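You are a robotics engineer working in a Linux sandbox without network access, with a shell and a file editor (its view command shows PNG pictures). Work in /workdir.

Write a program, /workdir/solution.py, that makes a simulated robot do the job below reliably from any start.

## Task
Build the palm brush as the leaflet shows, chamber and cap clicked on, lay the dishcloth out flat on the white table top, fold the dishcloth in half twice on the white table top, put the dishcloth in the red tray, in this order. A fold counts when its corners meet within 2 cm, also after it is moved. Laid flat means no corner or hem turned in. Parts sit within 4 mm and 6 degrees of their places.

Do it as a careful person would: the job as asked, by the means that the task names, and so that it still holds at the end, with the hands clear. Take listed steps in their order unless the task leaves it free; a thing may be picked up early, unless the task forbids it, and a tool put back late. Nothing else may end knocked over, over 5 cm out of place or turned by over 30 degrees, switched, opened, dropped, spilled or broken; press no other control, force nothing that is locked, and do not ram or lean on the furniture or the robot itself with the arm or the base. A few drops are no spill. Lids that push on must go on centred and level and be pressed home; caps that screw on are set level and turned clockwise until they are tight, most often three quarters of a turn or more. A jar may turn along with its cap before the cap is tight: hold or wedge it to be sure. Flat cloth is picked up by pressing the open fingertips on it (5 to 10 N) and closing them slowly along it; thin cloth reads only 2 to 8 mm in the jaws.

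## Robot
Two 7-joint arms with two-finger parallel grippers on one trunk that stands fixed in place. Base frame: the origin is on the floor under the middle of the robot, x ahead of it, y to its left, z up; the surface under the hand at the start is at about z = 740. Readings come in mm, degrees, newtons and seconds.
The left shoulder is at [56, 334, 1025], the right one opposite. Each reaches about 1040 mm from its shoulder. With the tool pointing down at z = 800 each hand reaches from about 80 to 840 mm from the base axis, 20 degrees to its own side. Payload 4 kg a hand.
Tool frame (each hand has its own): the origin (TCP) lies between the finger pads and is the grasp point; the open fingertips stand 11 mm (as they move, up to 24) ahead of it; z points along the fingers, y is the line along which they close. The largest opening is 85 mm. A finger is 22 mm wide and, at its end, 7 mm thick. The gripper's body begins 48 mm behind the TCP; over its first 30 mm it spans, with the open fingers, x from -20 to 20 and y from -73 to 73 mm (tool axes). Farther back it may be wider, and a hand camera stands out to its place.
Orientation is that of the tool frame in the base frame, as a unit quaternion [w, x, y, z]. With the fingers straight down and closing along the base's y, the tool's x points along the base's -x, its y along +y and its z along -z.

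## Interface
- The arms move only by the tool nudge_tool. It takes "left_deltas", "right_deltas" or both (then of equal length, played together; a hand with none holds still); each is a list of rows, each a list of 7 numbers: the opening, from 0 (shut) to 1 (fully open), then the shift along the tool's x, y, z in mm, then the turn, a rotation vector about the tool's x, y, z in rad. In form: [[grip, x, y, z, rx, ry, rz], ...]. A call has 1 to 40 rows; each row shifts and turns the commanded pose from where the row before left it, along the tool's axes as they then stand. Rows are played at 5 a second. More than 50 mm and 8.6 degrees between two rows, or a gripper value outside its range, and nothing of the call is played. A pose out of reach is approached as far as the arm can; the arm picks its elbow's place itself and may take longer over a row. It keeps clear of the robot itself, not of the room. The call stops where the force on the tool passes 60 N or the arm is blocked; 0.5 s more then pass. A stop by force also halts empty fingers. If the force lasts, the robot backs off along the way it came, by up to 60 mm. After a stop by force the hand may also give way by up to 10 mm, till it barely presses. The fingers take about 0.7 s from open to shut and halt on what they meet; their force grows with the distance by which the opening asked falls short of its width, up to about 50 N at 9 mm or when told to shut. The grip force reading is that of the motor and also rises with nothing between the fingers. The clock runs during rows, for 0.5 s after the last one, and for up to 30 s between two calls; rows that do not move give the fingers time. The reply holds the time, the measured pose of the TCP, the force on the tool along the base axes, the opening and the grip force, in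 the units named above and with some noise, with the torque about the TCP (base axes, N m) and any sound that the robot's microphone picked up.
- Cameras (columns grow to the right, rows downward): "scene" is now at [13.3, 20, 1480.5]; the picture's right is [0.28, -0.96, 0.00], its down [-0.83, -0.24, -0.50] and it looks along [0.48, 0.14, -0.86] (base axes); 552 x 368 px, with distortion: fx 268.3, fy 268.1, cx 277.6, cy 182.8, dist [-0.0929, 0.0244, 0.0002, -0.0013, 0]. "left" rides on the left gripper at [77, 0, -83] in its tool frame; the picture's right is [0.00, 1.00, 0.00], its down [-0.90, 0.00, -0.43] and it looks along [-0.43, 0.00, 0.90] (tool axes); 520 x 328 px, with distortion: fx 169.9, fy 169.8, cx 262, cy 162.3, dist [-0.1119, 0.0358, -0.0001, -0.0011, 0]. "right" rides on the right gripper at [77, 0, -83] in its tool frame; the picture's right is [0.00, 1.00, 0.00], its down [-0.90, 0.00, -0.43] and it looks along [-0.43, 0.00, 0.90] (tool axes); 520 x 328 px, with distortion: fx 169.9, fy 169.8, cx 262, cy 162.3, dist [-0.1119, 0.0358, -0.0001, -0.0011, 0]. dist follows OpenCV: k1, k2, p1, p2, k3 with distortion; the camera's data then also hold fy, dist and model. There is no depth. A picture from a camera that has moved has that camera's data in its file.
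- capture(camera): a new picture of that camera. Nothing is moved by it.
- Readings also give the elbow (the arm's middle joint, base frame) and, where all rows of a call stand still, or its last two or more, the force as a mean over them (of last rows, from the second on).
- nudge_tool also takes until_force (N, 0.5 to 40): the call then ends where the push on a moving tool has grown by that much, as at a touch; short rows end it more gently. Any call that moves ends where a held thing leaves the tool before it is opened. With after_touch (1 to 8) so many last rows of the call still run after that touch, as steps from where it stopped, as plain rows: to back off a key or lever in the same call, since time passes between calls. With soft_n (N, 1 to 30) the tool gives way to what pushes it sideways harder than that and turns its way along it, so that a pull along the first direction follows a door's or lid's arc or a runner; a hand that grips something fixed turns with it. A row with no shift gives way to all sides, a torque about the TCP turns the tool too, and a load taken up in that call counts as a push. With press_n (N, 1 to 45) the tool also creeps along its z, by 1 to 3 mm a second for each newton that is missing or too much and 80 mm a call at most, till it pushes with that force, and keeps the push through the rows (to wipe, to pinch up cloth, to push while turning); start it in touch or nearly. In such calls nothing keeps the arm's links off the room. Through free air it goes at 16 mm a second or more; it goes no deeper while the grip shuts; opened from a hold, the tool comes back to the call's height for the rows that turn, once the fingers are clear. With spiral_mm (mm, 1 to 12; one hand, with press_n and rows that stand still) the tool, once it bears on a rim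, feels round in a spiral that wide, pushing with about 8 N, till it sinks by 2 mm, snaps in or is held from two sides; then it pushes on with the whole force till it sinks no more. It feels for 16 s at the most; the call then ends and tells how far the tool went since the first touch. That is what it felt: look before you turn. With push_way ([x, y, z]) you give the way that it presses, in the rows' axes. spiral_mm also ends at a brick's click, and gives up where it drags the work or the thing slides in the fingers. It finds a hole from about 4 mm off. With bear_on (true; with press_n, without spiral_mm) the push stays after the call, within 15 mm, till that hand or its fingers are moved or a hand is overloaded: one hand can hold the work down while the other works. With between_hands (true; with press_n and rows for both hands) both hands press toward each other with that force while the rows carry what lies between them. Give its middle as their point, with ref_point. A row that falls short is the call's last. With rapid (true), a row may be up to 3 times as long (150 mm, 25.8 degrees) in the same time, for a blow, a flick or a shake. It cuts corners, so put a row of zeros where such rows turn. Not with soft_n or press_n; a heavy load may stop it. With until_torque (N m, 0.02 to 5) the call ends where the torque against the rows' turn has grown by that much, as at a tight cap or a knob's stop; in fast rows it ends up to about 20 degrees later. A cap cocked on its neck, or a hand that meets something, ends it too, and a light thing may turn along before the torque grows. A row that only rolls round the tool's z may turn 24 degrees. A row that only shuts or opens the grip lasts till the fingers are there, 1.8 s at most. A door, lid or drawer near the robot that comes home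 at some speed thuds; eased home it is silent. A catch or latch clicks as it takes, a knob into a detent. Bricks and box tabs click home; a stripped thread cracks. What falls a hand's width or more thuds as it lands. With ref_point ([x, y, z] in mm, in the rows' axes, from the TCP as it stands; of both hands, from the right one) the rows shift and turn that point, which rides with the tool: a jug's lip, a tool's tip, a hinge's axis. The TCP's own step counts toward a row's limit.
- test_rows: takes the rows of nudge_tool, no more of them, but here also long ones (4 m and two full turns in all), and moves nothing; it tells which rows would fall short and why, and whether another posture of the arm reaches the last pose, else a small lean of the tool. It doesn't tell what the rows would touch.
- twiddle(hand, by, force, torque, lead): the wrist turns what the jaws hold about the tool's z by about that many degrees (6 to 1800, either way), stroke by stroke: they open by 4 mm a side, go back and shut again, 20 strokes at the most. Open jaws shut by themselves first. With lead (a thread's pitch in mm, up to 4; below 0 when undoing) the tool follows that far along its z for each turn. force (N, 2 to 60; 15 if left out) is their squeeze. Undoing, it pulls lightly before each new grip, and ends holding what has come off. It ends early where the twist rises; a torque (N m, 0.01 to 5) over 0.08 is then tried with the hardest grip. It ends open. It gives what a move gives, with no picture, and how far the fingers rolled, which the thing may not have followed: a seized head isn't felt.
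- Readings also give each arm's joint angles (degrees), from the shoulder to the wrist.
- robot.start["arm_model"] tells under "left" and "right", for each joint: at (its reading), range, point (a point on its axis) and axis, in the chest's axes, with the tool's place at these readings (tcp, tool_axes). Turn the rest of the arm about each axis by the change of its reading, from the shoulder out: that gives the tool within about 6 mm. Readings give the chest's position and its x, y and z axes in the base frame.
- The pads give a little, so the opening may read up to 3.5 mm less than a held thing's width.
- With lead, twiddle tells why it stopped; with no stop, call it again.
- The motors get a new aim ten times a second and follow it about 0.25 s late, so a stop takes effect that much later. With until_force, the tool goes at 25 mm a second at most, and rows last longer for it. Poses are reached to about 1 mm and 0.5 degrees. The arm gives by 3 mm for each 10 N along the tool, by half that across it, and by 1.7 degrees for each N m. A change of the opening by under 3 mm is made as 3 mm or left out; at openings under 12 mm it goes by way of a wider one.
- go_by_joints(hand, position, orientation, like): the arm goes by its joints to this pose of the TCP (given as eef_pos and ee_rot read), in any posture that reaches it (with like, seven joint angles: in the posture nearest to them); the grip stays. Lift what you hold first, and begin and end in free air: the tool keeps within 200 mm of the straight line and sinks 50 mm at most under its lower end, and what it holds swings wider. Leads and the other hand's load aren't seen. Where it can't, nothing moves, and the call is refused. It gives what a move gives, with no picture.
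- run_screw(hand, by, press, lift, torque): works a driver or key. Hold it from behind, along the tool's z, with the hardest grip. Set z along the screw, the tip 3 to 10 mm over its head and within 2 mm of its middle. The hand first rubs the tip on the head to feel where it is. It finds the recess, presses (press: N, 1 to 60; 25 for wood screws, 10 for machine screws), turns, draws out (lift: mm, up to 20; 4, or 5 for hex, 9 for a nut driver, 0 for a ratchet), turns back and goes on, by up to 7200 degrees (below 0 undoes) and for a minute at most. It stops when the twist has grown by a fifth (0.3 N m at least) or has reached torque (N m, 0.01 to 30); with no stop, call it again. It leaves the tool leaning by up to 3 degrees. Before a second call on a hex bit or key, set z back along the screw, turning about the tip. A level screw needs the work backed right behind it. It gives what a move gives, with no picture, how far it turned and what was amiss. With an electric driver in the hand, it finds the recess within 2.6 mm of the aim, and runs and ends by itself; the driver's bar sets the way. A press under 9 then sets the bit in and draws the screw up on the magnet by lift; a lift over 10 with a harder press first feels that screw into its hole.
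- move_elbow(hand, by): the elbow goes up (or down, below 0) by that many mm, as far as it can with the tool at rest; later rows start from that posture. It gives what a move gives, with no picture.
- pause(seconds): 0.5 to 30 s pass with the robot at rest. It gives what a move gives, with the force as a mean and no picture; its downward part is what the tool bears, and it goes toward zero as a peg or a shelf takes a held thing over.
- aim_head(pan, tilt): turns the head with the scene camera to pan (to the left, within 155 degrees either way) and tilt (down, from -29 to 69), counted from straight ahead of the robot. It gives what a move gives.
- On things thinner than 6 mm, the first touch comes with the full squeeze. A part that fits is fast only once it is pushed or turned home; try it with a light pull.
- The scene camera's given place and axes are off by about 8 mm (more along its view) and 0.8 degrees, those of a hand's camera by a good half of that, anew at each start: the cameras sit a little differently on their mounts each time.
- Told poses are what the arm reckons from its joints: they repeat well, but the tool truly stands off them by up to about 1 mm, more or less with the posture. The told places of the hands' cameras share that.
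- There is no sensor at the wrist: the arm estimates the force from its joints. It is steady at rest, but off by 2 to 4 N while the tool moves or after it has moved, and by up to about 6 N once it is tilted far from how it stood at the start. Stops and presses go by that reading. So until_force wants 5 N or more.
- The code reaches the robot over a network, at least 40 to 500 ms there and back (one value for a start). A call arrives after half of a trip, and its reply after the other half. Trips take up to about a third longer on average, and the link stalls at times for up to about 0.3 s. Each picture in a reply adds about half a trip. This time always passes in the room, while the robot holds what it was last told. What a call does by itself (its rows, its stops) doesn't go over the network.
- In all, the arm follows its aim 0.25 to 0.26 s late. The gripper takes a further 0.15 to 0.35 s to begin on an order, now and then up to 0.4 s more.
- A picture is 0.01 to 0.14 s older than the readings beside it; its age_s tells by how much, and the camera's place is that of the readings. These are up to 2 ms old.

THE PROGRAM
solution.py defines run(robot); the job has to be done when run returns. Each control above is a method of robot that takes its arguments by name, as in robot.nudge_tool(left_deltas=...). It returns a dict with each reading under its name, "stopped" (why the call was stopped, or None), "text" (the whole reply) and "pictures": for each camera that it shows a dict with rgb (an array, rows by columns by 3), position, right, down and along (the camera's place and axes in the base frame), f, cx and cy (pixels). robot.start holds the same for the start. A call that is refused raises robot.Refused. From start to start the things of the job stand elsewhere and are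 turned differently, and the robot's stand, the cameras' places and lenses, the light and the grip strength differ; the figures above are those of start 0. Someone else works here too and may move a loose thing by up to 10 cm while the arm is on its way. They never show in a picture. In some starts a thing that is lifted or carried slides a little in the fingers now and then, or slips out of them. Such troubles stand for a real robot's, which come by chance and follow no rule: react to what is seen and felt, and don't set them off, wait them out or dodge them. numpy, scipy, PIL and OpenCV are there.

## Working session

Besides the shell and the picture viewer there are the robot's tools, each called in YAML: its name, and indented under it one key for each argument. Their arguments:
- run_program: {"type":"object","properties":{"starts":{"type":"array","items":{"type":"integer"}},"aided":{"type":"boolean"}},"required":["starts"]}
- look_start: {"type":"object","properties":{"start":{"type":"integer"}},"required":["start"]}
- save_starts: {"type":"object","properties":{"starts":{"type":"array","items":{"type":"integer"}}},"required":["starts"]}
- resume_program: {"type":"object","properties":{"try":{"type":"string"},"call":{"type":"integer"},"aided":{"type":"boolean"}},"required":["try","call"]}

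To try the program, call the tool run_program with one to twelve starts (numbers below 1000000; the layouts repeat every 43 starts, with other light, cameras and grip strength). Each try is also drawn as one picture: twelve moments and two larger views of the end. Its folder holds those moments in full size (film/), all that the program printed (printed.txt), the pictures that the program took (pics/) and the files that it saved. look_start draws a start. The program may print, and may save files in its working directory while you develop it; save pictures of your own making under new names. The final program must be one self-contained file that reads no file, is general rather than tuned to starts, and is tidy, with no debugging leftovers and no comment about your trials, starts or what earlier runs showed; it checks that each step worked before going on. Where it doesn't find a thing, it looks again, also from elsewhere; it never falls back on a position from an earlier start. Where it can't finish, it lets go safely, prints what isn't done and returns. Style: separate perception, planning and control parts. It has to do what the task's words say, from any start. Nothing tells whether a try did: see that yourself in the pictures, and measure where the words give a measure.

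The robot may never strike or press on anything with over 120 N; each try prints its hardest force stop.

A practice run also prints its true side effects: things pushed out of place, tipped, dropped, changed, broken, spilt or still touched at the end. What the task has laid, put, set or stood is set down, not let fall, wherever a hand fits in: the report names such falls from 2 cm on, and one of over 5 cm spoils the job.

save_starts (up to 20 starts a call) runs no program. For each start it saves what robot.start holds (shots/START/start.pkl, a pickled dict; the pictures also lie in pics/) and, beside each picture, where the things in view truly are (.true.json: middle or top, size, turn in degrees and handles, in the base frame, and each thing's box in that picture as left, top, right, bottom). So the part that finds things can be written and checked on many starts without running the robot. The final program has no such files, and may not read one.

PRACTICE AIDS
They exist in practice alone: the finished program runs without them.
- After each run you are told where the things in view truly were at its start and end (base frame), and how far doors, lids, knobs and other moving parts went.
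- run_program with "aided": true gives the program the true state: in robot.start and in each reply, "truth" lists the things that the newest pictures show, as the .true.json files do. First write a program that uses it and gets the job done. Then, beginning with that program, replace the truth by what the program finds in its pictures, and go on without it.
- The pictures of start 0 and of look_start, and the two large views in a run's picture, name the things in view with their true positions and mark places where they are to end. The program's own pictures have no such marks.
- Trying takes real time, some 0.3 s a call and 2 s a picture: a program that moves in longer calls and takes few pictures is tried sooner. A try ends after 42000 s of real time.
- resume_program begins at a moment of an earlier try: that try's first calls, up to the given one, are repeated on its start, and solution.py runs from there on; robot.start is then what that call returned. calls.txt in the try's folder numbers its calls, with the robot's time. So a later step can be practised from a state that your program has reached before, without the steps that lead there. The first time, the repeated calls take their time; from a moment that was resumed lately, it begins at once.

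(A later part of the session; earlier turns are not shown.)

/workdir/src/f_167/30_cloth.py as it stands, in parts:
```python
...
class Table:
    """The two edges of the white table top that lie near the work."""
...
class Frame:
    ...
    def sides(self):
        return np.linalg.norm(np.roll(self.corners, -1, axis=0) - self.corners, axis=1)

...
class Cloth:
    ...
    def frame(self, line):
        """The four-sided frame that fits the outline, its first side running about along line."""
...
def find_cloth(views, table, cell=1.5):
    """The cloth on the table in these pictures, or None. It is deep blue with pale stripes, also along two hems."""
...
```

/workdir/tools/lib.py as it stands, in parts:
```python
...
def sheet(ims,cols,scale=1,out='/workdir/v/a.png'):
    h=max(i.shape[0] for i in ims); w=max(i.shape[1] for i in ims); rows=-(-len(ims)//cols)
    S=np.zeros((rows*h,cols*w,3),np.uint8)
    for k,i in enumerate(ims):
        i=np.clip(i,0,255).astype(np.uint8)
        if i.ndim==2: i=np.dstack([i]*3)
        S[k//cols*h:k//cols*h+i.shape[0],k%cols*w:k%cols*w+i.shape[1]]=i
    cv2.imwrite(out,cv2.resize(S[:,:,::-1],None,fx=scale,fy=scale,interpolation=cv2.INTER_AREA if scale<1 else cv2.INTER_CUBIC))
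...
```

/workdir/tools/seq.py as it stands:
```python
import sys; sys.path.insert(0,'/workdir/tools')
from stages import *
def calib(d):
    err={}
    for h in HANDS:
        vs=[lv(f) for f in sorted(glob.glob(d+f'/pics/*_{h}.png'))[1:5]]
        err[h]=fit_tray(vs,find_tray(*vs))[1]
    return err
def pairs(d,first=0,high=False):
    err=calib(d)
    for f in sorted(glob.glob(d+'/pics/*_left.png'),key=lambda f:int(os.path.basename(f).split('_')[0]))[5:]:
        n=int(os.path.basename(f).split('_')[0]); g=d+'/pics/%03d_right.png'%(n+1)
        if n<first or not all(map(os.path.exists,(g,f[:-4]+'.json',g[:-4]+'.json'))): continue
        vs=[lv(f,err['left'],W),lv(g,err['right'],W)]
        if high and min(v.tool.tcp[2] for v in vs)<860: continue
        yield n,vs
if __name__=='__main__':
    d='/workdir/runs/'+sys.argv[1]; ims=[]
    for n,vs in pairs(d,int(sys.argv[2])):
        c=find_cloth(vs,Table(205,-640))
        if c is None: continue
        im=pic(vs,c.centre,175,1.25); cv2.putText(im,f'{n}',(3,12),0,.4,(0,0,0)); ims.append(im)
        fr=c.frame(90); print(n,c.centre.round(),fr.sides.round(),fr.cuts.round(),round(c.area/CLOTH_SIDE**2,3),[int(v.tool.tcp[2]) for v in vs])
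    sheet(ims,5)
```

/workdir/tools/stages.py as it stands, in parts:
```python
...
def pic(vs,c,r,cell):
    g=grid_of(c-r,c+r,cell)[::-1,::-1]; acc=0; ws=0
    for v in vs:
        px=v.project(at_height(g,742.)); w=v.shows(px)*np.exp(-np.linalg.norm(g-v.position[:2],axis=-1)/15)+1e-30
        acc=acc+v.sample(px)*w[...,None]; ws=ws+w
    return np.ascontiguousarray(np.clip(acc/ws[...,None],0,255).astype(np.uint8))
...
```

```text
start 1028: the program ran to its end; ended at 634 s after 308 calls; force stops 0; side effects: none; picture: runs/167_start1028/film.png
truly, at the start (base frame, mm): drip dish middle [594.0, 91.0, 756.0], turned 13.0 degrees; drain grid middle [707.0, 302.0, 748.0], turned 179.0 degrees; bristle head middle [583.0, 206.0, 758.0], turned 170.0 degrees; soap chamber middle [456.0, 205.0, 759.0], turned 176.0 degrees; push cap middle [545.0, -5.0, 750.0], turned -115.0 degrees; dishcloth middle [573.0, -196.0, 759.0], its own corners [[525.0, -152.0, 741.0], [523.0, -258.0, 743.0], [642.0, -277.0, 741.0], [658.0, -87.0, 741.0]], 32% lying open; white table top top [610.0, 200.0, 740.0], turned 90.0 degrees; set tray top [344.0, 52.0, 744.0], turned -88.0 degrees; sandal soap middle [455.0, 365.0, 749.0], turned -81.0 degrees; rose soap middle [370.0, 365.0, 749.0], turned -95.0 degrees; sampler box right back ear middle [511.0, 464.0, 741.0], turned to 0.0 degrees (shut 90.0, open 0.0); sampler box right side middle [422.0, 464.0, 741.0], turned to -0.0 degrees (shut 90.0, open 0.0); sampler box right lid wing middle [598.0, 475.0, 741.0], turned to 0.0 degrees (shut 90.0, open 0.0); sampler box right front ear middle [332.0, 464.0, 741.0], turned to -0.0 degrees (shut 90.0, open 0.0); sampler box back wall middle [511.0, 570.0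, 741.0], turned to -0.0 degrees (shut 90.0, open 0.0); sampler box middle [422.0, 570.0, 741.0], turned -90.0 degrees
truly, at the end (base frame, mm): drip dish middle [594.0, 90.0, 756.0], turned 14.0 degrees; bristle head middle [593.0, 91.0, 782.0], turned 160.0 degrees; soap chamber middle [593.0, 91.0, 812.0], turned -174.0 degrees; push cap middle [593.0, 91.0, 835.0], turned -104.0 degrees; dishcloth middle [347.0, 41.0, 748.0], its own corners [[413.0, 116.0, 748.0], [415.0, 109.0, 745.0], [414.0, 113.0, 746.0], [417.0, 113.0, 748.0]], 26% lying open; white table top top [610.0, 200.0, 740.0], turned 90.0 degrees; set tray top [344.0, 52.0, 744.0], turned -88.0 degrees; sampler box middle [422.0, 570.0, 741.0], turned -90.0 degrees; sampler box front wall middle [333.0, 570.0, 741.0], turned to -0.0 degrees (shut 90.0, open 0.0); sampler box left side middle [422.0, 676.0, 741.0], turned to -0.0 degrees (shut 90.0, open 0.0); sampler box wall top middle [305.0, 570.0, 741.0], turned to -0.0 degrees (shut 90.0, open 0.0); sampler box left front ear middle [332.0, 676.0, 741.0], turned to -0.0 degrees (shut 90.0, open 0.0); sampler box inner wall middle [277.0, 570.0, 741.0], turned to -0.0 degrees (shut 90.0, open 0.0); sampler box back wall middle [511.0, 570.0, 741.0], turned to -0.0 degrees (shut 90.0, open 0.0); sampler box left back ear middle [511.0, 676.0, 741.0], turned to 0.0 degrees (shut 90.0, open 0.0); sampler box right side middle [422.0, 464.0, 741.0], turned to -0.0 degrees (shut 90.0, open 0.0)
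truly, parts that move: sampler box right back ear turns from 90 (shut) to 0 (open) degrees: 0 at the start, 0 to 0 on the way, 0 at the end; sampler box right side turns from 90 (shut) to 0 (open) degrees: -0 at the start, -0 to -0 on the way, -0 at the end; sampler box right lid wing turns from 90 (shut) to 0 (open) degrees: 0 at the start, 0 to 0 on the way, 0 at the end; sampler box right front ear turns from 90 (shut) to 0 (open) degrees: -0 at the start, -0 to -0 on the way, -0 at the end; sampler box back wall turns from 90 (shut) to 0 (open) degrees: -0 at the start, -0 to -0 on the way, -0 at the end; sampler box front wall turns from 90 (shut) to 0 (open) degrees: -0 at the start, -0 to -0 on the way, -0 at the end; sampler box left side turns from 90 (shut) to 0 (open) degrees: -0 at the start, -0 to -0 on the way, -0 at the end; sampler box wall top turns from 90 (shut) to 0 (open) degrees: -0 at the start, -0 to -0 on the way, -0 at the end
The drain grid is in place.
The bristle head is in place.
The soap chamber is in place.
The push cap is in place.
check the brush: the brush stood 2.5 mm off the middle
The job is done.

start 1029: the program ran to its end; ended at 635 s after 304 calls; force stops 0; side effects: none; picture: runs/167_start1029/film.png
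truly, at the start (base frame, mm): drip dish middle [612.0, 316.0, 756.0], turned -161.0 degrees; drain grid middle [578.0, 13.0, 748.0], turned -63.0 degrees; bristle head middle [674.0, 145.0, 758.0], turned -109.0 degrees; soap chamber middle [594.0, 149.0, 759.0], turned -110.0 degrees; push cap middle [485.0, 209.0, 750.0], turned -12.0 degrees; dishcloth middle [545.0, -223.0, 758.0], its own corners [[465.0, -197.0, 742.0], [527.0, -296.0, 741.0], [671.0, -293.0, 744.0], [565.0, -73.0, 741.0]], 40% lying open; white table top top [610.0, 150.0, 740.0], turned 90.0 degrees; set tray top [363.0, 21.0, 744.0], turned -106.0 degrees; sandal soap middle [455.0, 315.0, 749.0], turned -81.0 degrees; rose soap middle [370.0, 315.0, 749.0], turned -95.0 degrees; sampler box right back ear middle [511.0, 414.0, 741.0], turned to 0.0 degrees (shut 90.0, open 0.0); sampler box right side middle [422.0, 414.0, 741.0], turned to -0.0 degrees (shut 90.0, open 0.0); red tray middle [363.0, 21.0, 754.0], turned -106.0 degrees; sampler box right lid wing middle [598.0, 425.0, 741.0], turned to 0.0 degrees (shut 90.0, open 0.0); sampler box right front ear middle [332.0, 414.0, 741.0], turned to -0.0 degrees (shut 90.0, open 0.0); sampler box back wall middle [511.0, 520.0, 741.0], turned to -0.0 degrees (shut 90.0, open 0.0)
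truly, at the end (base frame, mm): drip dish middle [614.0, 318.0, 756.0], turned -161.0 degrees; bristle head middle [614.0, 318.0, 782.0], turned 10.0 degrees; soap chamber middle [614.0, 318.0, 812.0], turned -94.0 degrees; push cap middle [614.0, 318.0, 835.0], turned 4.0 degrees; dishcloth middle [367.0, 23.0, 748.0], its own corners [[453.0, 66.0, 750.0], [458.0, 68.0, 745.0], [457.0, 66.0, 747.0], [454.0, 67.0, 748.0]], 26% lying open; white table top top [610.0, 150.0, 740.0], turned 90.0 degrees; set tray top [363.0, 21.0, 744.0], turned -106.0 degrees; sampler box left side middle [422.0, 626.0, 741.0], turned to -0.0 degrees (shut 90.0, open 0.0); sampler box left front ear middle [332.0, 626.0, 741.0], turned to -0.0 degrees (shut 90.0, open 0.0); sampler box middle [422.0, 520.0, 741.0], turned -90.0 degrees; sampler box front wall middle [333.0, 520.0, 741.0], turned to -0.0 degrees (shut 90.0, open 0.0); neem soap middle [415.0, 725.0, 749.0], turned -88.0 degrees; sampler box wall top middle [305.0, 520.0, 741.0], turned to -0.0 degrees (shut 90.0, open 0.0); lemon soap middle [330.0, 725.0, 749.0], turned -102.0 degrees; sampler box left back ear middle [511.0, 626.0, 741.0], turned to 0.0 degrees (shut 90.0, open 0.0); sampler box inner wall middle [277.0, 520.0, 741.0], turned to -0.0 degrees (shut 90.0, open 0.0)
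truly, parts that move: sampler box right back ear turns from 90 (shut) to 0 (open) degrees: 0 at the start, 0 to 0 on the way, 0 at the end; sampler box right side turns from 90 (shut) to 0 (open) degrees: -0 at the start, -0 to -0 on the way, -0 at the end; sampler box right lid wing turns from 90 (shut) to 0 (open) degrees: 0 at the start, 0 to 0 on the way, 0 at the end; sampler box right front ear turns from 90 (shut) to 0 (open) degrees: -0 at the start, -0 to -0 on the way, -0 at the end; sampler box back wall turns from 90 (shut) to 0 (open) degrees: -0 at the start, -0 to -0 on the way, -0 at the end; sampler box left side turns from 90 (shut) to 0 (open) degrees: -0 at the start, -0 to -0 on the way, -0 at the end; sampler box left front ear turns from 90 (shut) to 0 (open) degrees: -0 at the start, -0 to -0 on the way, -0 at the end; sampler box front wall turns from 90 (shut) to 0 (open) degrees: -0 at the start, -0 to -0 on the way, -0 at the end
The drain grid is in place.
The bristle head is in place.
The soap chamber is in place.
The push cap is in place.
check the brush: the brush stood 2.7 mm off the middle
The job is done.

start 1030: the program ran to its end; ended at 767 s after 367 calls; force stops 0; side effects: none; picture: runs/167_start1030/film.png
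truly, at the start (base frame, mm): drip dish middle [605.0, -2.0, 756.0], turned -178.0 degrees; drain grid middle [602.0, 272.0, 748.0], turned -75.0 degrees; bristle head middle [636.0, 95.0, 758.0], turned 168.0 degrees; soap chamber middle [632.0, 180.0, 759.0], turned -160.0 degrees; push cap middle [544.0, 160.0, 750.0], turned 72.0 degrees; dishcloth middle [565.0, -280.0, 759.0], its own corners [[508.0, -261.0, 741.0], [556.0, -351.0, 741.0], [691.0, -350.0, 741.0], [587.0, -133.0, 741.0]], 38% lying open; white table top top [610.0, 150.0, 740.0], turned 90.0 degrees; set tray top [383.0, 2.0, 744.0], turned -101.0 degrees; sandal soap middle [455.0, 315.0, 749.0], turned -81.0 degrees; rose soap middle [370.0, 315.0, 749.0], turned -95.0 degrees; sampler box right back ear middle [511.0, 414.0, 741.0], turned to 0.0 degrees (shut 90.0, open 0.0); sampler box right side middle [422.0, 414.0, 741.0], turned to -0.0 degrees (shut 90.0, open 0.0); red tray middle [383.0, 2.0, 754.0], turned -101.0 degrees; sampler box right lid wing middle [598.0, 425.0, 741.0], turned to 0.0 degrees (shut 90.0, open 0.0); sampler box right front ear middle [332.0, 414.0, 741.0], turned to -0.0 degrees (shut 90.0, open 0.0); sampler box back wall middle [511.0, 520.0, 741.0], turned to -0.0 degrees (shut 90.0, open 0.0)
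truly, at the end (base frame, mm): drip dish middle [605.0, -2.0, 756.0], turned -178.0 degrees; drain grid middle [606.0, -1.0, 756.0], turned -103.0 degrees; bristle head middle [608.0, -2.0, 782.0], turned 160.0 degrees; soap chamber middle [608.0, -2.0, 812.0], turned -176.0 degrees; push cap middle [608.0, -2.0, 835.0], turned -141.0 degrees; dishcloth middle [380.0, -8.0, 748.0], its own corners [[463.0, 50.0, 749.0], [458.0, 46.0, 745.0], [460.0, 52.0, 746.0], [466.0, 48.0, 748.0]], 26% lying open; white table top top [610.0, 150.0, 740.0], turned 90.0 degrees; set tray top [383.0, 2.0, 744.0], turned -101.0 degrees; sampler box left side middle [422.0, 626.0, 741.0], turned to -0.0 degrees (shut 90.0, open 0.0); sampler box left front ear middle [332.0, 626.0, 741.0], turned to -0.0 degrees (shut 90.0, open 0.0); sampler box middle [422.0, 520.0, 741.0], turned -90.0 degrees; sampler box front wall middle [333.0, 520.0, 741.0], turned to -0.0 degrees (shut 90.0, open 0.0); neem soap middle [415.0, 725.0, 749.0], turned -88.0 degrees; sampler box wall top middle [305.0, 520.0, 741.0], turned to -0.0 degrees (shut 90.0, open 0.0); sampler box left back ear middle [511.0, 626.0, 741.0], turned to 0.0 degrees (shut 90.0, open 0.0); lemon soap middle [330.0, 725.0, 749.0], turned -102.0 degrees
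truly, parts that move: sampler box right back ear turns from 90 (shut) to 0 (open) degrees: 0 at the start, 0 to 0 on the way, 0 at the end; sampler box right side turns from 90 (shut) to 0 (open) degrees: -0 at the start, -0 to -0 on the way, -0 at the end; sampler box right lid wing turns from 90 (shut) to 0 (open) degrees: 0 at the start, 0 to 0 on the way, 0 at the end; sampler box right front ear turns from 90 (shut) to 0 (open) degrees: -0 at the start, -0 to -0 on the way, -0 at the end; sampler box back wall turns from 90 (shut) to 0 (open) degrees: -0 at the start, -0 to -0 on the way, -0 at the end; sampler box left side turns from 90 (shut) to 0 (open) degrees: -0 at the start, -0 to -0 on the way, -0 at the end; sampler box left front ear turns from 90 (shut) to 0 (open) degrees: -0 at the start, -0 to -0 on the way, -0 at the end; sampler box front wall turns from 90 (shut) to 0 (open) degrees: -0 at the start, -0 to -0 on the way, -0 at the end
The drain grid is in place.
The bristle head is in place.
The soap chamber is in place.
fit the push cap: the push cap did not go in
fit the push cap: the push cap slipped out of the fingers
fit the push cap: the push cap had fallen over
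The push cap is in place.
The job is done.

start 1031: the program ran to its end; ended at 616 s after 307 calls; force stops 0; side effects: none; picture: runs/167_start1031/film.png
truly, at the start (base frame, mm): drip dish middle [555.0, -35.0, 756.0], turned 21.0 degrees; drain grid middle [585.0, 160.0, 748.0], turned -66.0 degrees; bristle head middle [485.0, 143.0, 758.0], turned -42.0 degrees; soap chamber middle [665.0, 266.0, 759.0], turned 179.0 degrees; push cap middle [642.0, -103.0, 750.0], turned -150.0 degrees; dishcloth middle [559.0, -302.0, 756.0], its own corners [[523.0, -296.0, 743.0], [529.0, -373.0, 741.0], [687.0, -387.0, 741.0], [607.0, -160.0, 741.0]], 40% lying open; white table top top [610.0, 100.0, 740.0], turned 90.0 degrees; set tray top [361.0, -28.0, 744.0], turned -86.0 degrees; sandal soap middle [455.0, 265.0, 749.0], turned -81.0 degrees; rose soap middle [370.0, 265.0, 749.0], turned -95.0 degrees; sampler box right back ear middle [511.0, 364.0, 741.0], turned to 0.0 degrees (shut 90.0, open 0.0); sampler box right side middle [422.0, 364.0, 741.0], turned to -0.0 degrees (shut 90.0, open 0.0); sampler box right lid wing middle [598.0, 375.0, 741.0], turned to 0.0 degrees (shut 90.0, open 0.0); sampler box right front ear middle [332.0, 364.0, 741.0], turned to -0.0 degrees (shut 90.0, open 0.0); red tray middle [361.0, -28.0, 754.0], turned -86.0 degrees; sampler box back wall middle [512.0, 470.0, 741.0], turned to -0.0 degrees (shut 90.0, open 0.0)
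truly, at the end (base frame, mm): drip dish middle [555.0, -35.0, 756.0], turned 21.0 degrees; drain grid middle [556.0, -35.0, 756.0], turned -82.0 degrees; bristle head middle [557.0, -36.0, 782.0], turned -53.0 degrees; soap chamber middle [557.0, -36.0, 812.0], turned 165.0 degrees; push cap middle [557.0, -36.0, 835.0], turned -168.0 degrees; dishcloth middle [368.0, -23.0, 748.0], its own corners [[434.0, 51.0, 751.0], [434.0, 52.0, 745.0], [437.0, 49.0, 748.0], [434.0, 50.0, 749.0]], 26% lying open; white table top top [610.0, 100.0, 740.0], turned 90.0 degrees; set tray top [361.0, -28.0, 744.0], turned -86.0 degrees; sampler box left side middle [422.0, 576.0, 741.0], turned to -0.0 degrees (shut 90.0, open 0.0); neem soap middle [415.0, 675.0, 749.0], turned -88.0 degrees; sampler box left front ear middle [332.0, 576.0, 741.0], turned to -0.0 degrees (shut 90.0, open 0.0); lemon soap middle [330.0, 675.0, 749.0], turned -102.0 degrees; pumice middle [500.0, 675.0, 749.0], turned -74.0 degrees; sampler box left back ear middle [511.0, 576.0, 741.0], turned to 0.0 degrees (shut 90.0, open 0.0); sampler box middle [422.0, 470.0, 741.0], turned -90.0 degrees; sampler box front wall middle [333.0, 470.0, 741.0], turned to -0.0 degrees (shut 90.0, open 0.0)
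truly, parts that move: sampler box right back ear turns from 90 (shut) to 0 (open) degrees: 0 at the start, 0 to 0 on the way, 0 at the end; sampler box right side turns from 90 (shut) to 0 (open) degrees: -0 at the start, -0 to -0 on the way, -0 at the end; sampler box right lid wing turns from 90 (shut) to 0 (open) degrees: 0 at the start, 0 to 0 on the way, 0 at the end; sampler box right front ear turns from 90 (shut) to 0 (open) degrees: -0 at the start, -0 to -0 on the way, -0 at the end; sampler box back wall turns from 90 (shut) to 0 (open) degrees: -0 at the start, -0 to -0 on the way, -0 at the end; sampler box left side turns from 90 (shut) to 0 (open) degrees: -0 at the start, -0 to -0 on the way, -0 at the end; sampler box left front ear turns from 90 (shut) to 0 (open) degrees: -0 at the start, -0 to -0 on the way, -0 at the end; sampler box left back ear turns from 90 (shut) to 0 (open) degrees: 0 at the start, 0 to 0 on the way, 0 at the end
The drain grid is in place.
The bristle head is in place.
The soap chamber is in place.
The push cap is in place.
check the brush: the brush stood 3.0 mm off the middle
The job is done.

start 1032: the program ran to its end; ended at 639 s after 335 calls; force stops 0; side effects: none; picture: runs/167_start1032/film.png
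truly, at the start (base frame, mm): drip dish middle [632.0, 99.0, 756.0], turned -81.0 degrees; drain grid middle [664.0, 226.0, 748.0], turned 148.0 degrees; bristle head middle [650.0, 331.0, 758.0], turned 83.0 degrees; soap chamber middle [654.0, -25.0, 759.0], turned 49.0 degrees; push cap middle [566.0, 310.0, 750.0], turned -161.0 degrees; dishcloth middle [612.0, -259.0, 759.0], its own corners [[576.0, -238.0, 741.0], [589.0, -326.0, 741.0], [721.0, -338.0, 741.0], [642.0, -118.0, 741.0]], 34% lying open; white table top top [660.0, 200.0, 740.0], turned 90.0 degrees; set tray top [409.0, 113.0, 744.0], turned -95.0 degrees; sandal soap middle [505.0, 365.0, 749.0], turned -81.0 degrees; rose soap middle [420.0, 365.0, 749.0], turned -95.0 degrees; red tray middle [409.0, 113.0, 754.0], turned -95.0 degrees; sampler box right side middle [472.0, 464.0, 741.0], turned to -0.0 degrees (shut 90.0, open 0.0); sampler box right back ear middle [561.0, 464.0, 741.0], turned to 0.0 degrees (shut 90.0, open 0.0); sampler box right front ear middle [382.0, 464.0, 741.0], turned to -0.0 degrees (shut 90.0, open 0.0); sampler box right lid wing middle [648.0, 475.0, 741.0], turned to 0.0 degrees (shut 90.0, open 0.0); sampler box middle [472.0, 570.0, 741.0], turned -90.0 degrees
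truly, at the end (base frame, mm): drip dish middle [631.0, 99.0, 756.0], turned -80.0 degrees; bristle head middle [630.0, 99.0, 782.0], turned 62.0 degrees; soap chamber middle [630.0, 99.0, 812.0], turned 53.0 degrees; push cap middle [630.0, 99.0, 835.0], turned -179.0 degrees; dishcloth middle [406.0, 107.0, 748.0], its own corners [[486.0, 167.0, 748.0], [488.0, 157.0, 745.0], [489.0, 155.0, 746.0], [486.0, 168.0, 746.0]], 26% lying open; white table top top [660.0, 200.0, 740.0], turned 90.0 degrees; set tray top [409.0, 113.0, 744.0], turned -95.0 degrees; sampler box front wall middle [383.0, 570.0, 741.0], turned to -0.0 degrees (shut 90.0, open 0.0); sampler box wall top middle [355.0, 570.0, 741.0], turned to -0.0 degrees (shut 90.0, open 0.0); sampler box inner wall middle [328.0, 570.0, 741.0], turned to -0.0 degrees (shut 90.0, open 0.0); sampler box left front ear middle [382.0, 676.0, 741.0], turned to -0.0 degrees (shut 90.0, open 0.0); sampler box middle [472.0, 570.0, 741.0], turned -90.0 degrees; sampler box left side middle [472.0, 676.0, 741.0], turned to -0.0 degrees (shut 90.0, open 0.0); sampler box right front ear middle [382.0, 464.0, 741.0], turned to -0.0 degrees (shut 90.0, open 0.0); sampler box right side middle [472.0, 464.0, 741.0], turned to -0.0 degrees (shut 90.0, open 0.0); lemon soap middle [380.0, 775.0, 749.0], turned -102.0 degrees
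truly, parts that move: sampler box right side turns from 90 (shut) to 0 (open) degrees: -0 at the start, -0 to -0 on the way, -0 at the end; sampler box right back ear turns from 90 (shut) to 0 (open) degrees: 0 at the start, 0 to 0 on the way, 0 at the end; sampler box right front ear turns from 90 (shut) to 0 (open) degrees: -0 at the start, -0 to -0 on the way, -0 at the end; sampler box right lid wing turns from 90 (shut) to 0 (open) degrees: 0 at the start, 0 to 0 on the way, 0 at the end; sampler box front wall turns from 90 (shut) to 0 (open) degrees: -0 at the start, -0 to -0 on the way, -0 at the end; sampler box wall top turns from 90 (shut) to 0 (open) degrees: -0 at the start, -0 to -0 on the way, -0 at the end; sampler box inner wall turns from 90 (shut) to 0 (open) degrees: -0 at the start, -0 to -0 on the way, -0 at the end; sampler box left front ear turns from 90 (shut) to 0 (open) degrees: -0 at the start, -0 to -0 on the way, -0 at the end
The drain grid is in place.
The bristle head is in place.
fit the soap chamber: the fingers missed the soap chamber
The soap chamber is in place.
The push cap is in place.
check the brush: the brush stood 2.0 mm off the middle
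The job is done.
```

```bash
cd /workdir
python - <<'P'
import sys; sys.path.insert(0,'/workdir/tools')
from seq import *
ims=[]
for s in ('1025','1032'):
    row=[]
    for n,vs in pairs('/workdir/runs/167_start'+s,250,True):
        c=find_cloth(vs,Table(205,-640))
        if c is None or c.area>0.3*296**2 or vs[0].tool.tcp[2]>930: continue
        im=pic(vs,c.centre,100,200/225); cv2.putText(im,f'{s} {n}',(3,12),0,.4,(0,0,0)); row.append(im)
        fr=c.frame(90); print(s,n,fr.sides.round(),fr.cuts.round())
    ims+=row[-6:]
sheet(ims,6)
P
```

```text
1025 313 [155. 144. 146. 150.] [4. 3. 3. 8.]
1025 320 [140. 153. 146. 157.] [ 6.  2. 10.  2.]
1025 328 [146. 153. 156. 145.] [4. 9. 2. 5.]
1025 335 [145. 133. 152. 124.] [3. 6. 0. 0.]
1025 359 [152. 140. 149. 151.] [6. 6. 2. 4.]
1025 368 [152. 141. 150. 152.] [6. 7. 4. 5.]
1032 317 [154. 145. 147. 145.] [1. 5. 2. 2.]
1032 325 [143. 154. 138. 159.] [9. 3. 2. 4.]
1032 333 [144. 147. 154. 143.] [1. 1. 2. 4.]
1032 340 [146. 149. 153. 144.] [2. 3. 1. 4.]
1032 365 [145. 148. 148. 153.] [2. 9. 3. 3.]
1032 375 [145. 148. 149. 153.] [2. 9. 3. 3.]
```

View /workdir/v/a.png

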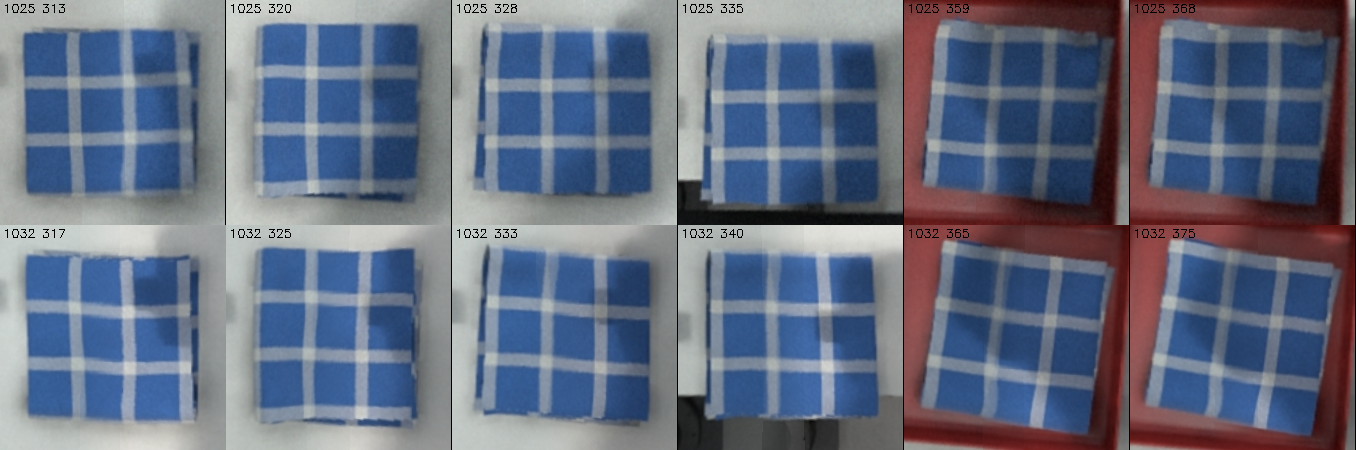

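```bash
cd /workdir; cmp solution.py runs/167_start1032/solution.py && echo same
```

```text
same
```

run_program:
  starts: [1033,1034,1035,1036,1037,1038,1039,1040,1041,1042]

```text
start 1033: the program ran to its end; ended at 614 s after 321 calls; force stops 0; side effects: none; picture: runs/168_start1033/film.png
truly, at the start (base frame, mm): drip dish middle [559.0, -16.0, 756.0], turned -88.0 degrees; drain grid middle [545.0, 207.0, 748.0], turned 4.0 degrees; bristle head middle [620.0, 84.0, 758.0], turned 73.0 degrees; soap chamber middle [722.0, 43.0, 759.0], turned 9.0 degrees; push cap middle [693.0, -68.0, 750.0], turned 112.0 degrees; dishcloth middle [589.0, -221.0, 760.0], its own corners [[546.0, -189.0, 741.0], [561.0, -283.0, 741.0], [709.0, -300.0, 741.0], [679.0, -110.0, 745.0]], 33% lying open; white table top top [660.0, 150.0, 740.0], turned 90.0 degrees; set tray top [394.0, 91.0, 744.0], turned -92.0 degrees; red tray middle [394.0, 91.0, 754.0], turned -92.0 degrees; rose soap middle [420.0, 315.0, 749.0], turned -95.0 degrees; sandal soap middle [505.0, 315.0, 749.0], turned -81.0 degrees; sampler box right side middle [472.0, 414.0, 741.0], turned to -0.0 degrees (shut 90.0, open 0.0); sampler box right front ear middle [382.0, 414.0, 741.0], turned to -0.0 degrees (shut 90.0, open 0.0); sampler box right back ear middle [561.0, 414.0, 741.0], turned to 0.0 degrees (shut 90.0, open 0.0)
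truly, at the end (base frame, mm): drip dish middle [561.0, -15.0, 756.0], turned -88.0 degrees; bristle head middle [561.0, -16.0, 782.0], turned 61.0 degrees; soap chamber middle [561.0, -16.0, 812.0], turned 18.0 degrees; push cap middle [561.0, -16.0, 835.0], turned 120.0 degrees; dishcloth middle [397.0, 91.0, 748.0], its own corners [[471.0, 155.0, 752.0], [467.0, 163.0, 745.0], [465.0, 162.0, 747.0], [475.0, 156.0, 747.0]], 26% lying open; white table top top [660.0, 150.0, 740.0], turned 90.0 degrees; set tray top [394.0, 91.0, 744.0], turned -92.0 degrees; sampler box left front ear middle [382.0, 626.0, 741.0], turned to -0.0 degrees (shut 90.0, open 0.0); sampler box front wall middle [383.0, 520.0, 741.0], turned to -0.0 degrees (shut 90.0, open 0.0); sampler box left side middle [472.0, 626.0, 741.0], turned to -0.0 degrees (shut 90.0, open 0.0); sampler box wall top middle [355.0, 520.0, 741.0], turned to -0.0 degrees (shut 90.0, open 0.0); sampler box inner wall middle [327.0, 520.0, 741.0], turned to -0.0 degrees (shut 90.0, open 0.0); lemon soap middle [380.0, 725.0, 749.0], turned -102.0 degrees; sampler box middle [472.0, 520.0, 741.0], turned -90.0 degrees; neem soap middle [465.0, 725.0, 749.0], turned -88.0 degrees; sampler box left back ear middle [561.0, 626.0, 741.0], turned to 0.0 degrees (shut 90.0, open 0.0)
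truly, parts that move: sampler box right side turns from 90 (shut) to 0 (open) degrees: -0 at the start, -0 to -0 on the way, -0 at the end; sampler box right front ear turns from 90 (shut) to 0 (open) degrees: -0 at the start, -0 to -0 on the way, -0 at the end; sampler box right back ear turns from 90 (shut) to 0 (open) degrees: 0 at the start, 0 to 0 on the way, 0 at the end; sampler box left front ear turns from 90 (shut) to 0 (open) degrees: -0 at the start, -0 to -0 on the way, -0 at the end; sampler box front wall turns from 90 (shut) to 0 (open) degrees: -0 at the start, -0 to -0 on the way, -0 at the end; sampler box left side turns from 90 (shut) to 0 (open) degrees: -0 at the start, -0 to -0 on the way, -0 at the end; sampler box wall top turns from 90 (shut) to 0 (open) degrees: -0 at the start, -0 to -0 on the way, -0 at the end; sampler box inner wall turns from 90 (shut) to 0 (open) degrees: -0 at the start, -0 to -0 on the way, -0 at the end
The drain grid is in place.
The bristle head is in place.
fit the soap chamber: the fingers missed the soap chamber
The soap chamber is in place.
The push cap is in place.
check the brush: the brush stood 2.5 mm off the middle
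The job is done.

start 1034: the program ran to its end; ended at 700 s after 333 calls; force stops 0; side effects: none; picture: runs/168_start1034/film.png
truly, at the start (base frame, mm): drip dish middle [738.0, 155.0, 756.0], turned -179.0 degrees; drain grid middle [643.0, 251.0, 748.0], turned 32.0 degrees; bristle head middle [640.0, 156.0, 758.0], turned -153.0 degrees; soap chamber middle [772.0, 34.0, 759.0], turned 79.0 degrees; push cap middle [700.0, 79.0, 750.0], turned 109.0 degrees; dishcloth middle [634.0, -267.0, 760.0], its own corners [[604.0, -242.0, 742.0], [598.0, -336.0, 741.0], [737.0, -325.0, 741.0], [733.0, -159.0, 745.0]], 30% lying open; white table top top [710.0, 150.0, 740.0], turned 90.0 degrees; set tray top [452.0, 91.0, 744.0], turned -97.0 degrees; rose soap middle [470.0, 315.0, 749.0], turned -95.0 degrees; sandal soap middle [555.0, 315.0, 749.0], turned -81.0 degrees; red tray middle [452.0, 91.0, 754.0], turned -97.0 degrees; sampler box right side middle [522.0, 414.0, 741.0], turned to -0.0 degrees (shut 90.0, open 0.0); sampler box right front ear middle [432.0, 414.0, 741.0], turned to -0.0 degrees (shut 90.0, open 0.0); sampler box right back ear middle [611.0, 414.0, 741.0], turned to 0.0 degrees (shut 90.0, open 0.0); sampler box middle [522.0, 520.0, 741.0], turned -90.0 degrees; sampler box right lid wing middle [698.0, 425.0, 741.0], turned to 0.0 degrees (shut 90.0, open 0.0)
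truly, at the end (base frame, mm): drip dish middle [738.0, 155.0, 756.0], turned -179.0 degrees; bristle head middle [738.0, 156.0, 782.0], turned -157.0 degrees; soap chamber middle [738.0, 156.0, 812.0], turned 60.0 degrees; push cap middle [738.0, 156.0, 835.0], turned -145.0 degrees; dishcloth middle [463.0, 82.0, 748.0], its own corners [[543.0, 140.0, 749.0], [546.0, 133.0, 745.0], [549.0, 133.0, 747.0], [544.0, 137.0, 749.0]], 26% lying open; white table top top [710.0, 150.0, 740.0], turned 90.0 degrees; set tray top [452.0, 91.0, 744.0], turned -97.0 degrees; sampler box left front ear middle [432.0, 626.0, 741.0], turned to -0.0 degrees (shut 90.0, open 0.0); sampler box inner wall middle [378.0, 520.0, 741.0], turned to -0.0 degrees (shut 90.0, open 0.0); sampler box wall top middle [405.0, 520.0, 741.0], turned to -0.0 degrees (shut 90.0, open 0.0); sampler box front wall middle [433.0, 520.0, 741.0], turned to -0.0 degrees (shut 90.0, open 0.0); lemon soap middle [430.0, 725.0, 749.0], turned -102.0 degrees; sampler box left side middle [522.0, 626.0, 741.0], turned to -0.0 degrees (shut 90.0, open 0.0); sampler box middle [522.0, 520.0, 741.0], turned -90.0 degrees; neem soap middle [515.0, 725.0, 749.0], turned -88.0 degrees; sampler box right front ear middle [432.0, 414.0, 741.0], turned to -0.0 degrees (shut 90.0, open 0.0)
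truly, parts that move: sampler box right side turns from 90 (shut) to 0 (open) degrees: -0 at the start, -0 to -0 on the way, -0 at the end; sampler box right front ear turns from 90 (shut) to 0 (open) degrees: -0 at the start, -0 to -0 on the way, -0 at the end; sampler box right back ear turns from 90 (shut) to 0 (open) degrees: 0 at the start, 0 to 0 on the way, 0 at the end; sampler box right lid wing turns from 90 (shut) to 0 (open) degrees: 0 at the start, 0 to 0 on the way, 0 at the end; sampler box left front ear turns from 90 (shut) to 0 (open) degrees: -0 at the start, -0 to -0 on the way, -0 at the end; sampler box inner wall turns from 90 (shut) to 0 (open) degrees: -0 at the start, -0 to -0 on the way, -0 at the end; sampler box wall top turns from 90 (shut) to 0 (open) degrees: -0 at the start, -0 to -0 on the way, -0 at the end; sampler box front wall turns from 90 (shut) to 0 (open) degrees: -0 at the start, -0 to -0 on the way, -0 at the end
The drain grid is in place.
fit the bristle head: the bristle head is not where it was seen
The bristle head is in place.
The soap chamber is in place.
The push cap is in place.
check the brush: the brush stood 2.5 mm off the middle
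The job is done.

start 1035: the program ran to its end; ended at 778 s after 353 calls; force stops 0; side effects: none; picture: runs/168_start1035/film.png
truly, at the start (base frame, mm): drip dish middle [579.0, -27.0, 756.0], turned 108.0 degrees; drain grid middle [679.0, -106.0, 748.0], turned -20.0 degrees; bristle head middle [687.0, 195.0, 758.0], turned 91.0 degrees; soap chamber middle [505.0, 135.0, 759.0], turned -140.0 degrees; push cap middle [607.0, 108.0, 750.0], turned 14.0 degrees; dishcloth middle [531.0, -276.0, 760.0], its own corners [[495.0, -256.0, 741.0], [465.0, -327.0, 745.0], [598.0, -353.0, 741.0], [604.0, -167.0, 742.0]], 28% lying open; white table top top [610.0, 100.0, 740.0], turned 90.0 degrees; set tray top [339.0, 32.0, 744.0], turned -83.0 degrees; sandal soap middle [455.0, 265.0, 749.0], turned -81.0 degrees; rose soap middle [370.0, 265.0, 749.0], turned -95.0 degrees; red tray middle [339.0, 32.0, 754.0], turned -83.0 degrees; sampler box right side middle [422.0, 364.0, 741.0], turned to -0.0 degrees (shut 90.0, open 0.0); sampler box right back ear middle [511.0, 364.0, 741.0], turned to 0.0 degrees (shut 90.0, open 0.0); sampler box right front ear middle [332.0, 364.0, 741.0], turned to -0.0 degrees (shut 90.0, open 0.0); sampler box right lid wing middle [598.0, 375.0, 741.0], turned to 0.0 degrees (shut 90.0, open 0.0)
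truly, at the end (base frame, mm): drip dish middle [581.0, -26.0, 756.0], turned 107.0 degrees; bristle head middle [581.0, -26.0, 782.0], turned 170.0 degrees; soap chamber middle [581.0, -26.0, 812.0], turned -147.0 degrees; push cap middle [581.0, -26.0, 835.0], turned 3.0 degrees; dishcloth middle [342.0, 44.0, 748.0], its own corners [[403.0, 118.0, 749.0], [404.0, 124.0, 745.0], [402.0, 124.0, 747.0], [404.0, 120.0, 747.0]], 26% lying open; white table top top [610.0, 100.0, 740.0], turned 90.0 degrees; set tray top [339.0, 32.0, 744.0], turned -83.0 degrees; sampler box left side middle [422.0, 576.0, 741.0], turned to -0.0 degrees (shut 90.0, open 0.0); neem soap middle [415.0, 675.0, 749.0], turned -88.0 degrees; sampler box left front ear middle [332.0, 576.0, 741.0], turned to -0.0 degrees (shut 90.0, open 0.0); lemon soap middle [330.0, 675.0, 749.0], turned -102.0 degrees; pumice middle [500.0, 675.0, 749.0], turned -74.0 degrees; sampler box left back ear middle [511.0, 576.0, 741.0], turned to 0.0 degrees (shut 90.0, open 0.0); sampler box middle [422.0, 470.0, 741.0], turned -90.0 degrees; sampler box front wall middle [333.0, 470.0, 741.0], turned to -0.0 degrees (shut 90.0, open 0.0); sampler box wall top middle [305.0, 470.0, 741.0], turned to -0.0 degrees (shut 90.0, open 0.0)
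truly, parts that move: sampler box right side turns from 90 (shut) to 0 (open) degrees: -0 at the start, -0 to -0 on the way, -0 at the end; sampler box right back ear turns from 90 (shut) to 0 (open) degrees: 0 at the start, 0 to 0 on the way, 0 at the end; sampler box right front ear turns from 90 (shut) to 0 (open) degrees: -0 at the start, -0 to -0 on the way, -0 at the end; sampler box right lid wing turns from 90 (shut) to 0 (open) degrees: 0 at the start, 0 to 0 on the way, 0 at the end; sampler box left side turns from 90 (shut) to 0 (open) degrees: -0 at the start, -0 to -0 on the way, -0 at the end; sampler box left front ear turns from 90 (shut) to 0 (open) degrees: -0 at the start, -0 to -0 on the way, -0 at the end; sampler box left back ear turns from 90 (shut) to 0 (open) degrees: 0 at the start, 0 to 0 on the way, 0 at the end; sampler box front wall turns from 90 (shut) to 0 (open) degrees: -0 at the start, -0 to -0 on the way, -0 at the end
fit the drain grid: the drain grid is not where it was seen
The drain grid is in place.
fit the bristle head: the fingers missed the bristle head
fit the bristle head: the bristle head slipped out of the fingers
The bristle head is in place.
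The soap chamber is in place.
The push cap is in place.
check the brush: the brush stood 2.7 mm off the middle
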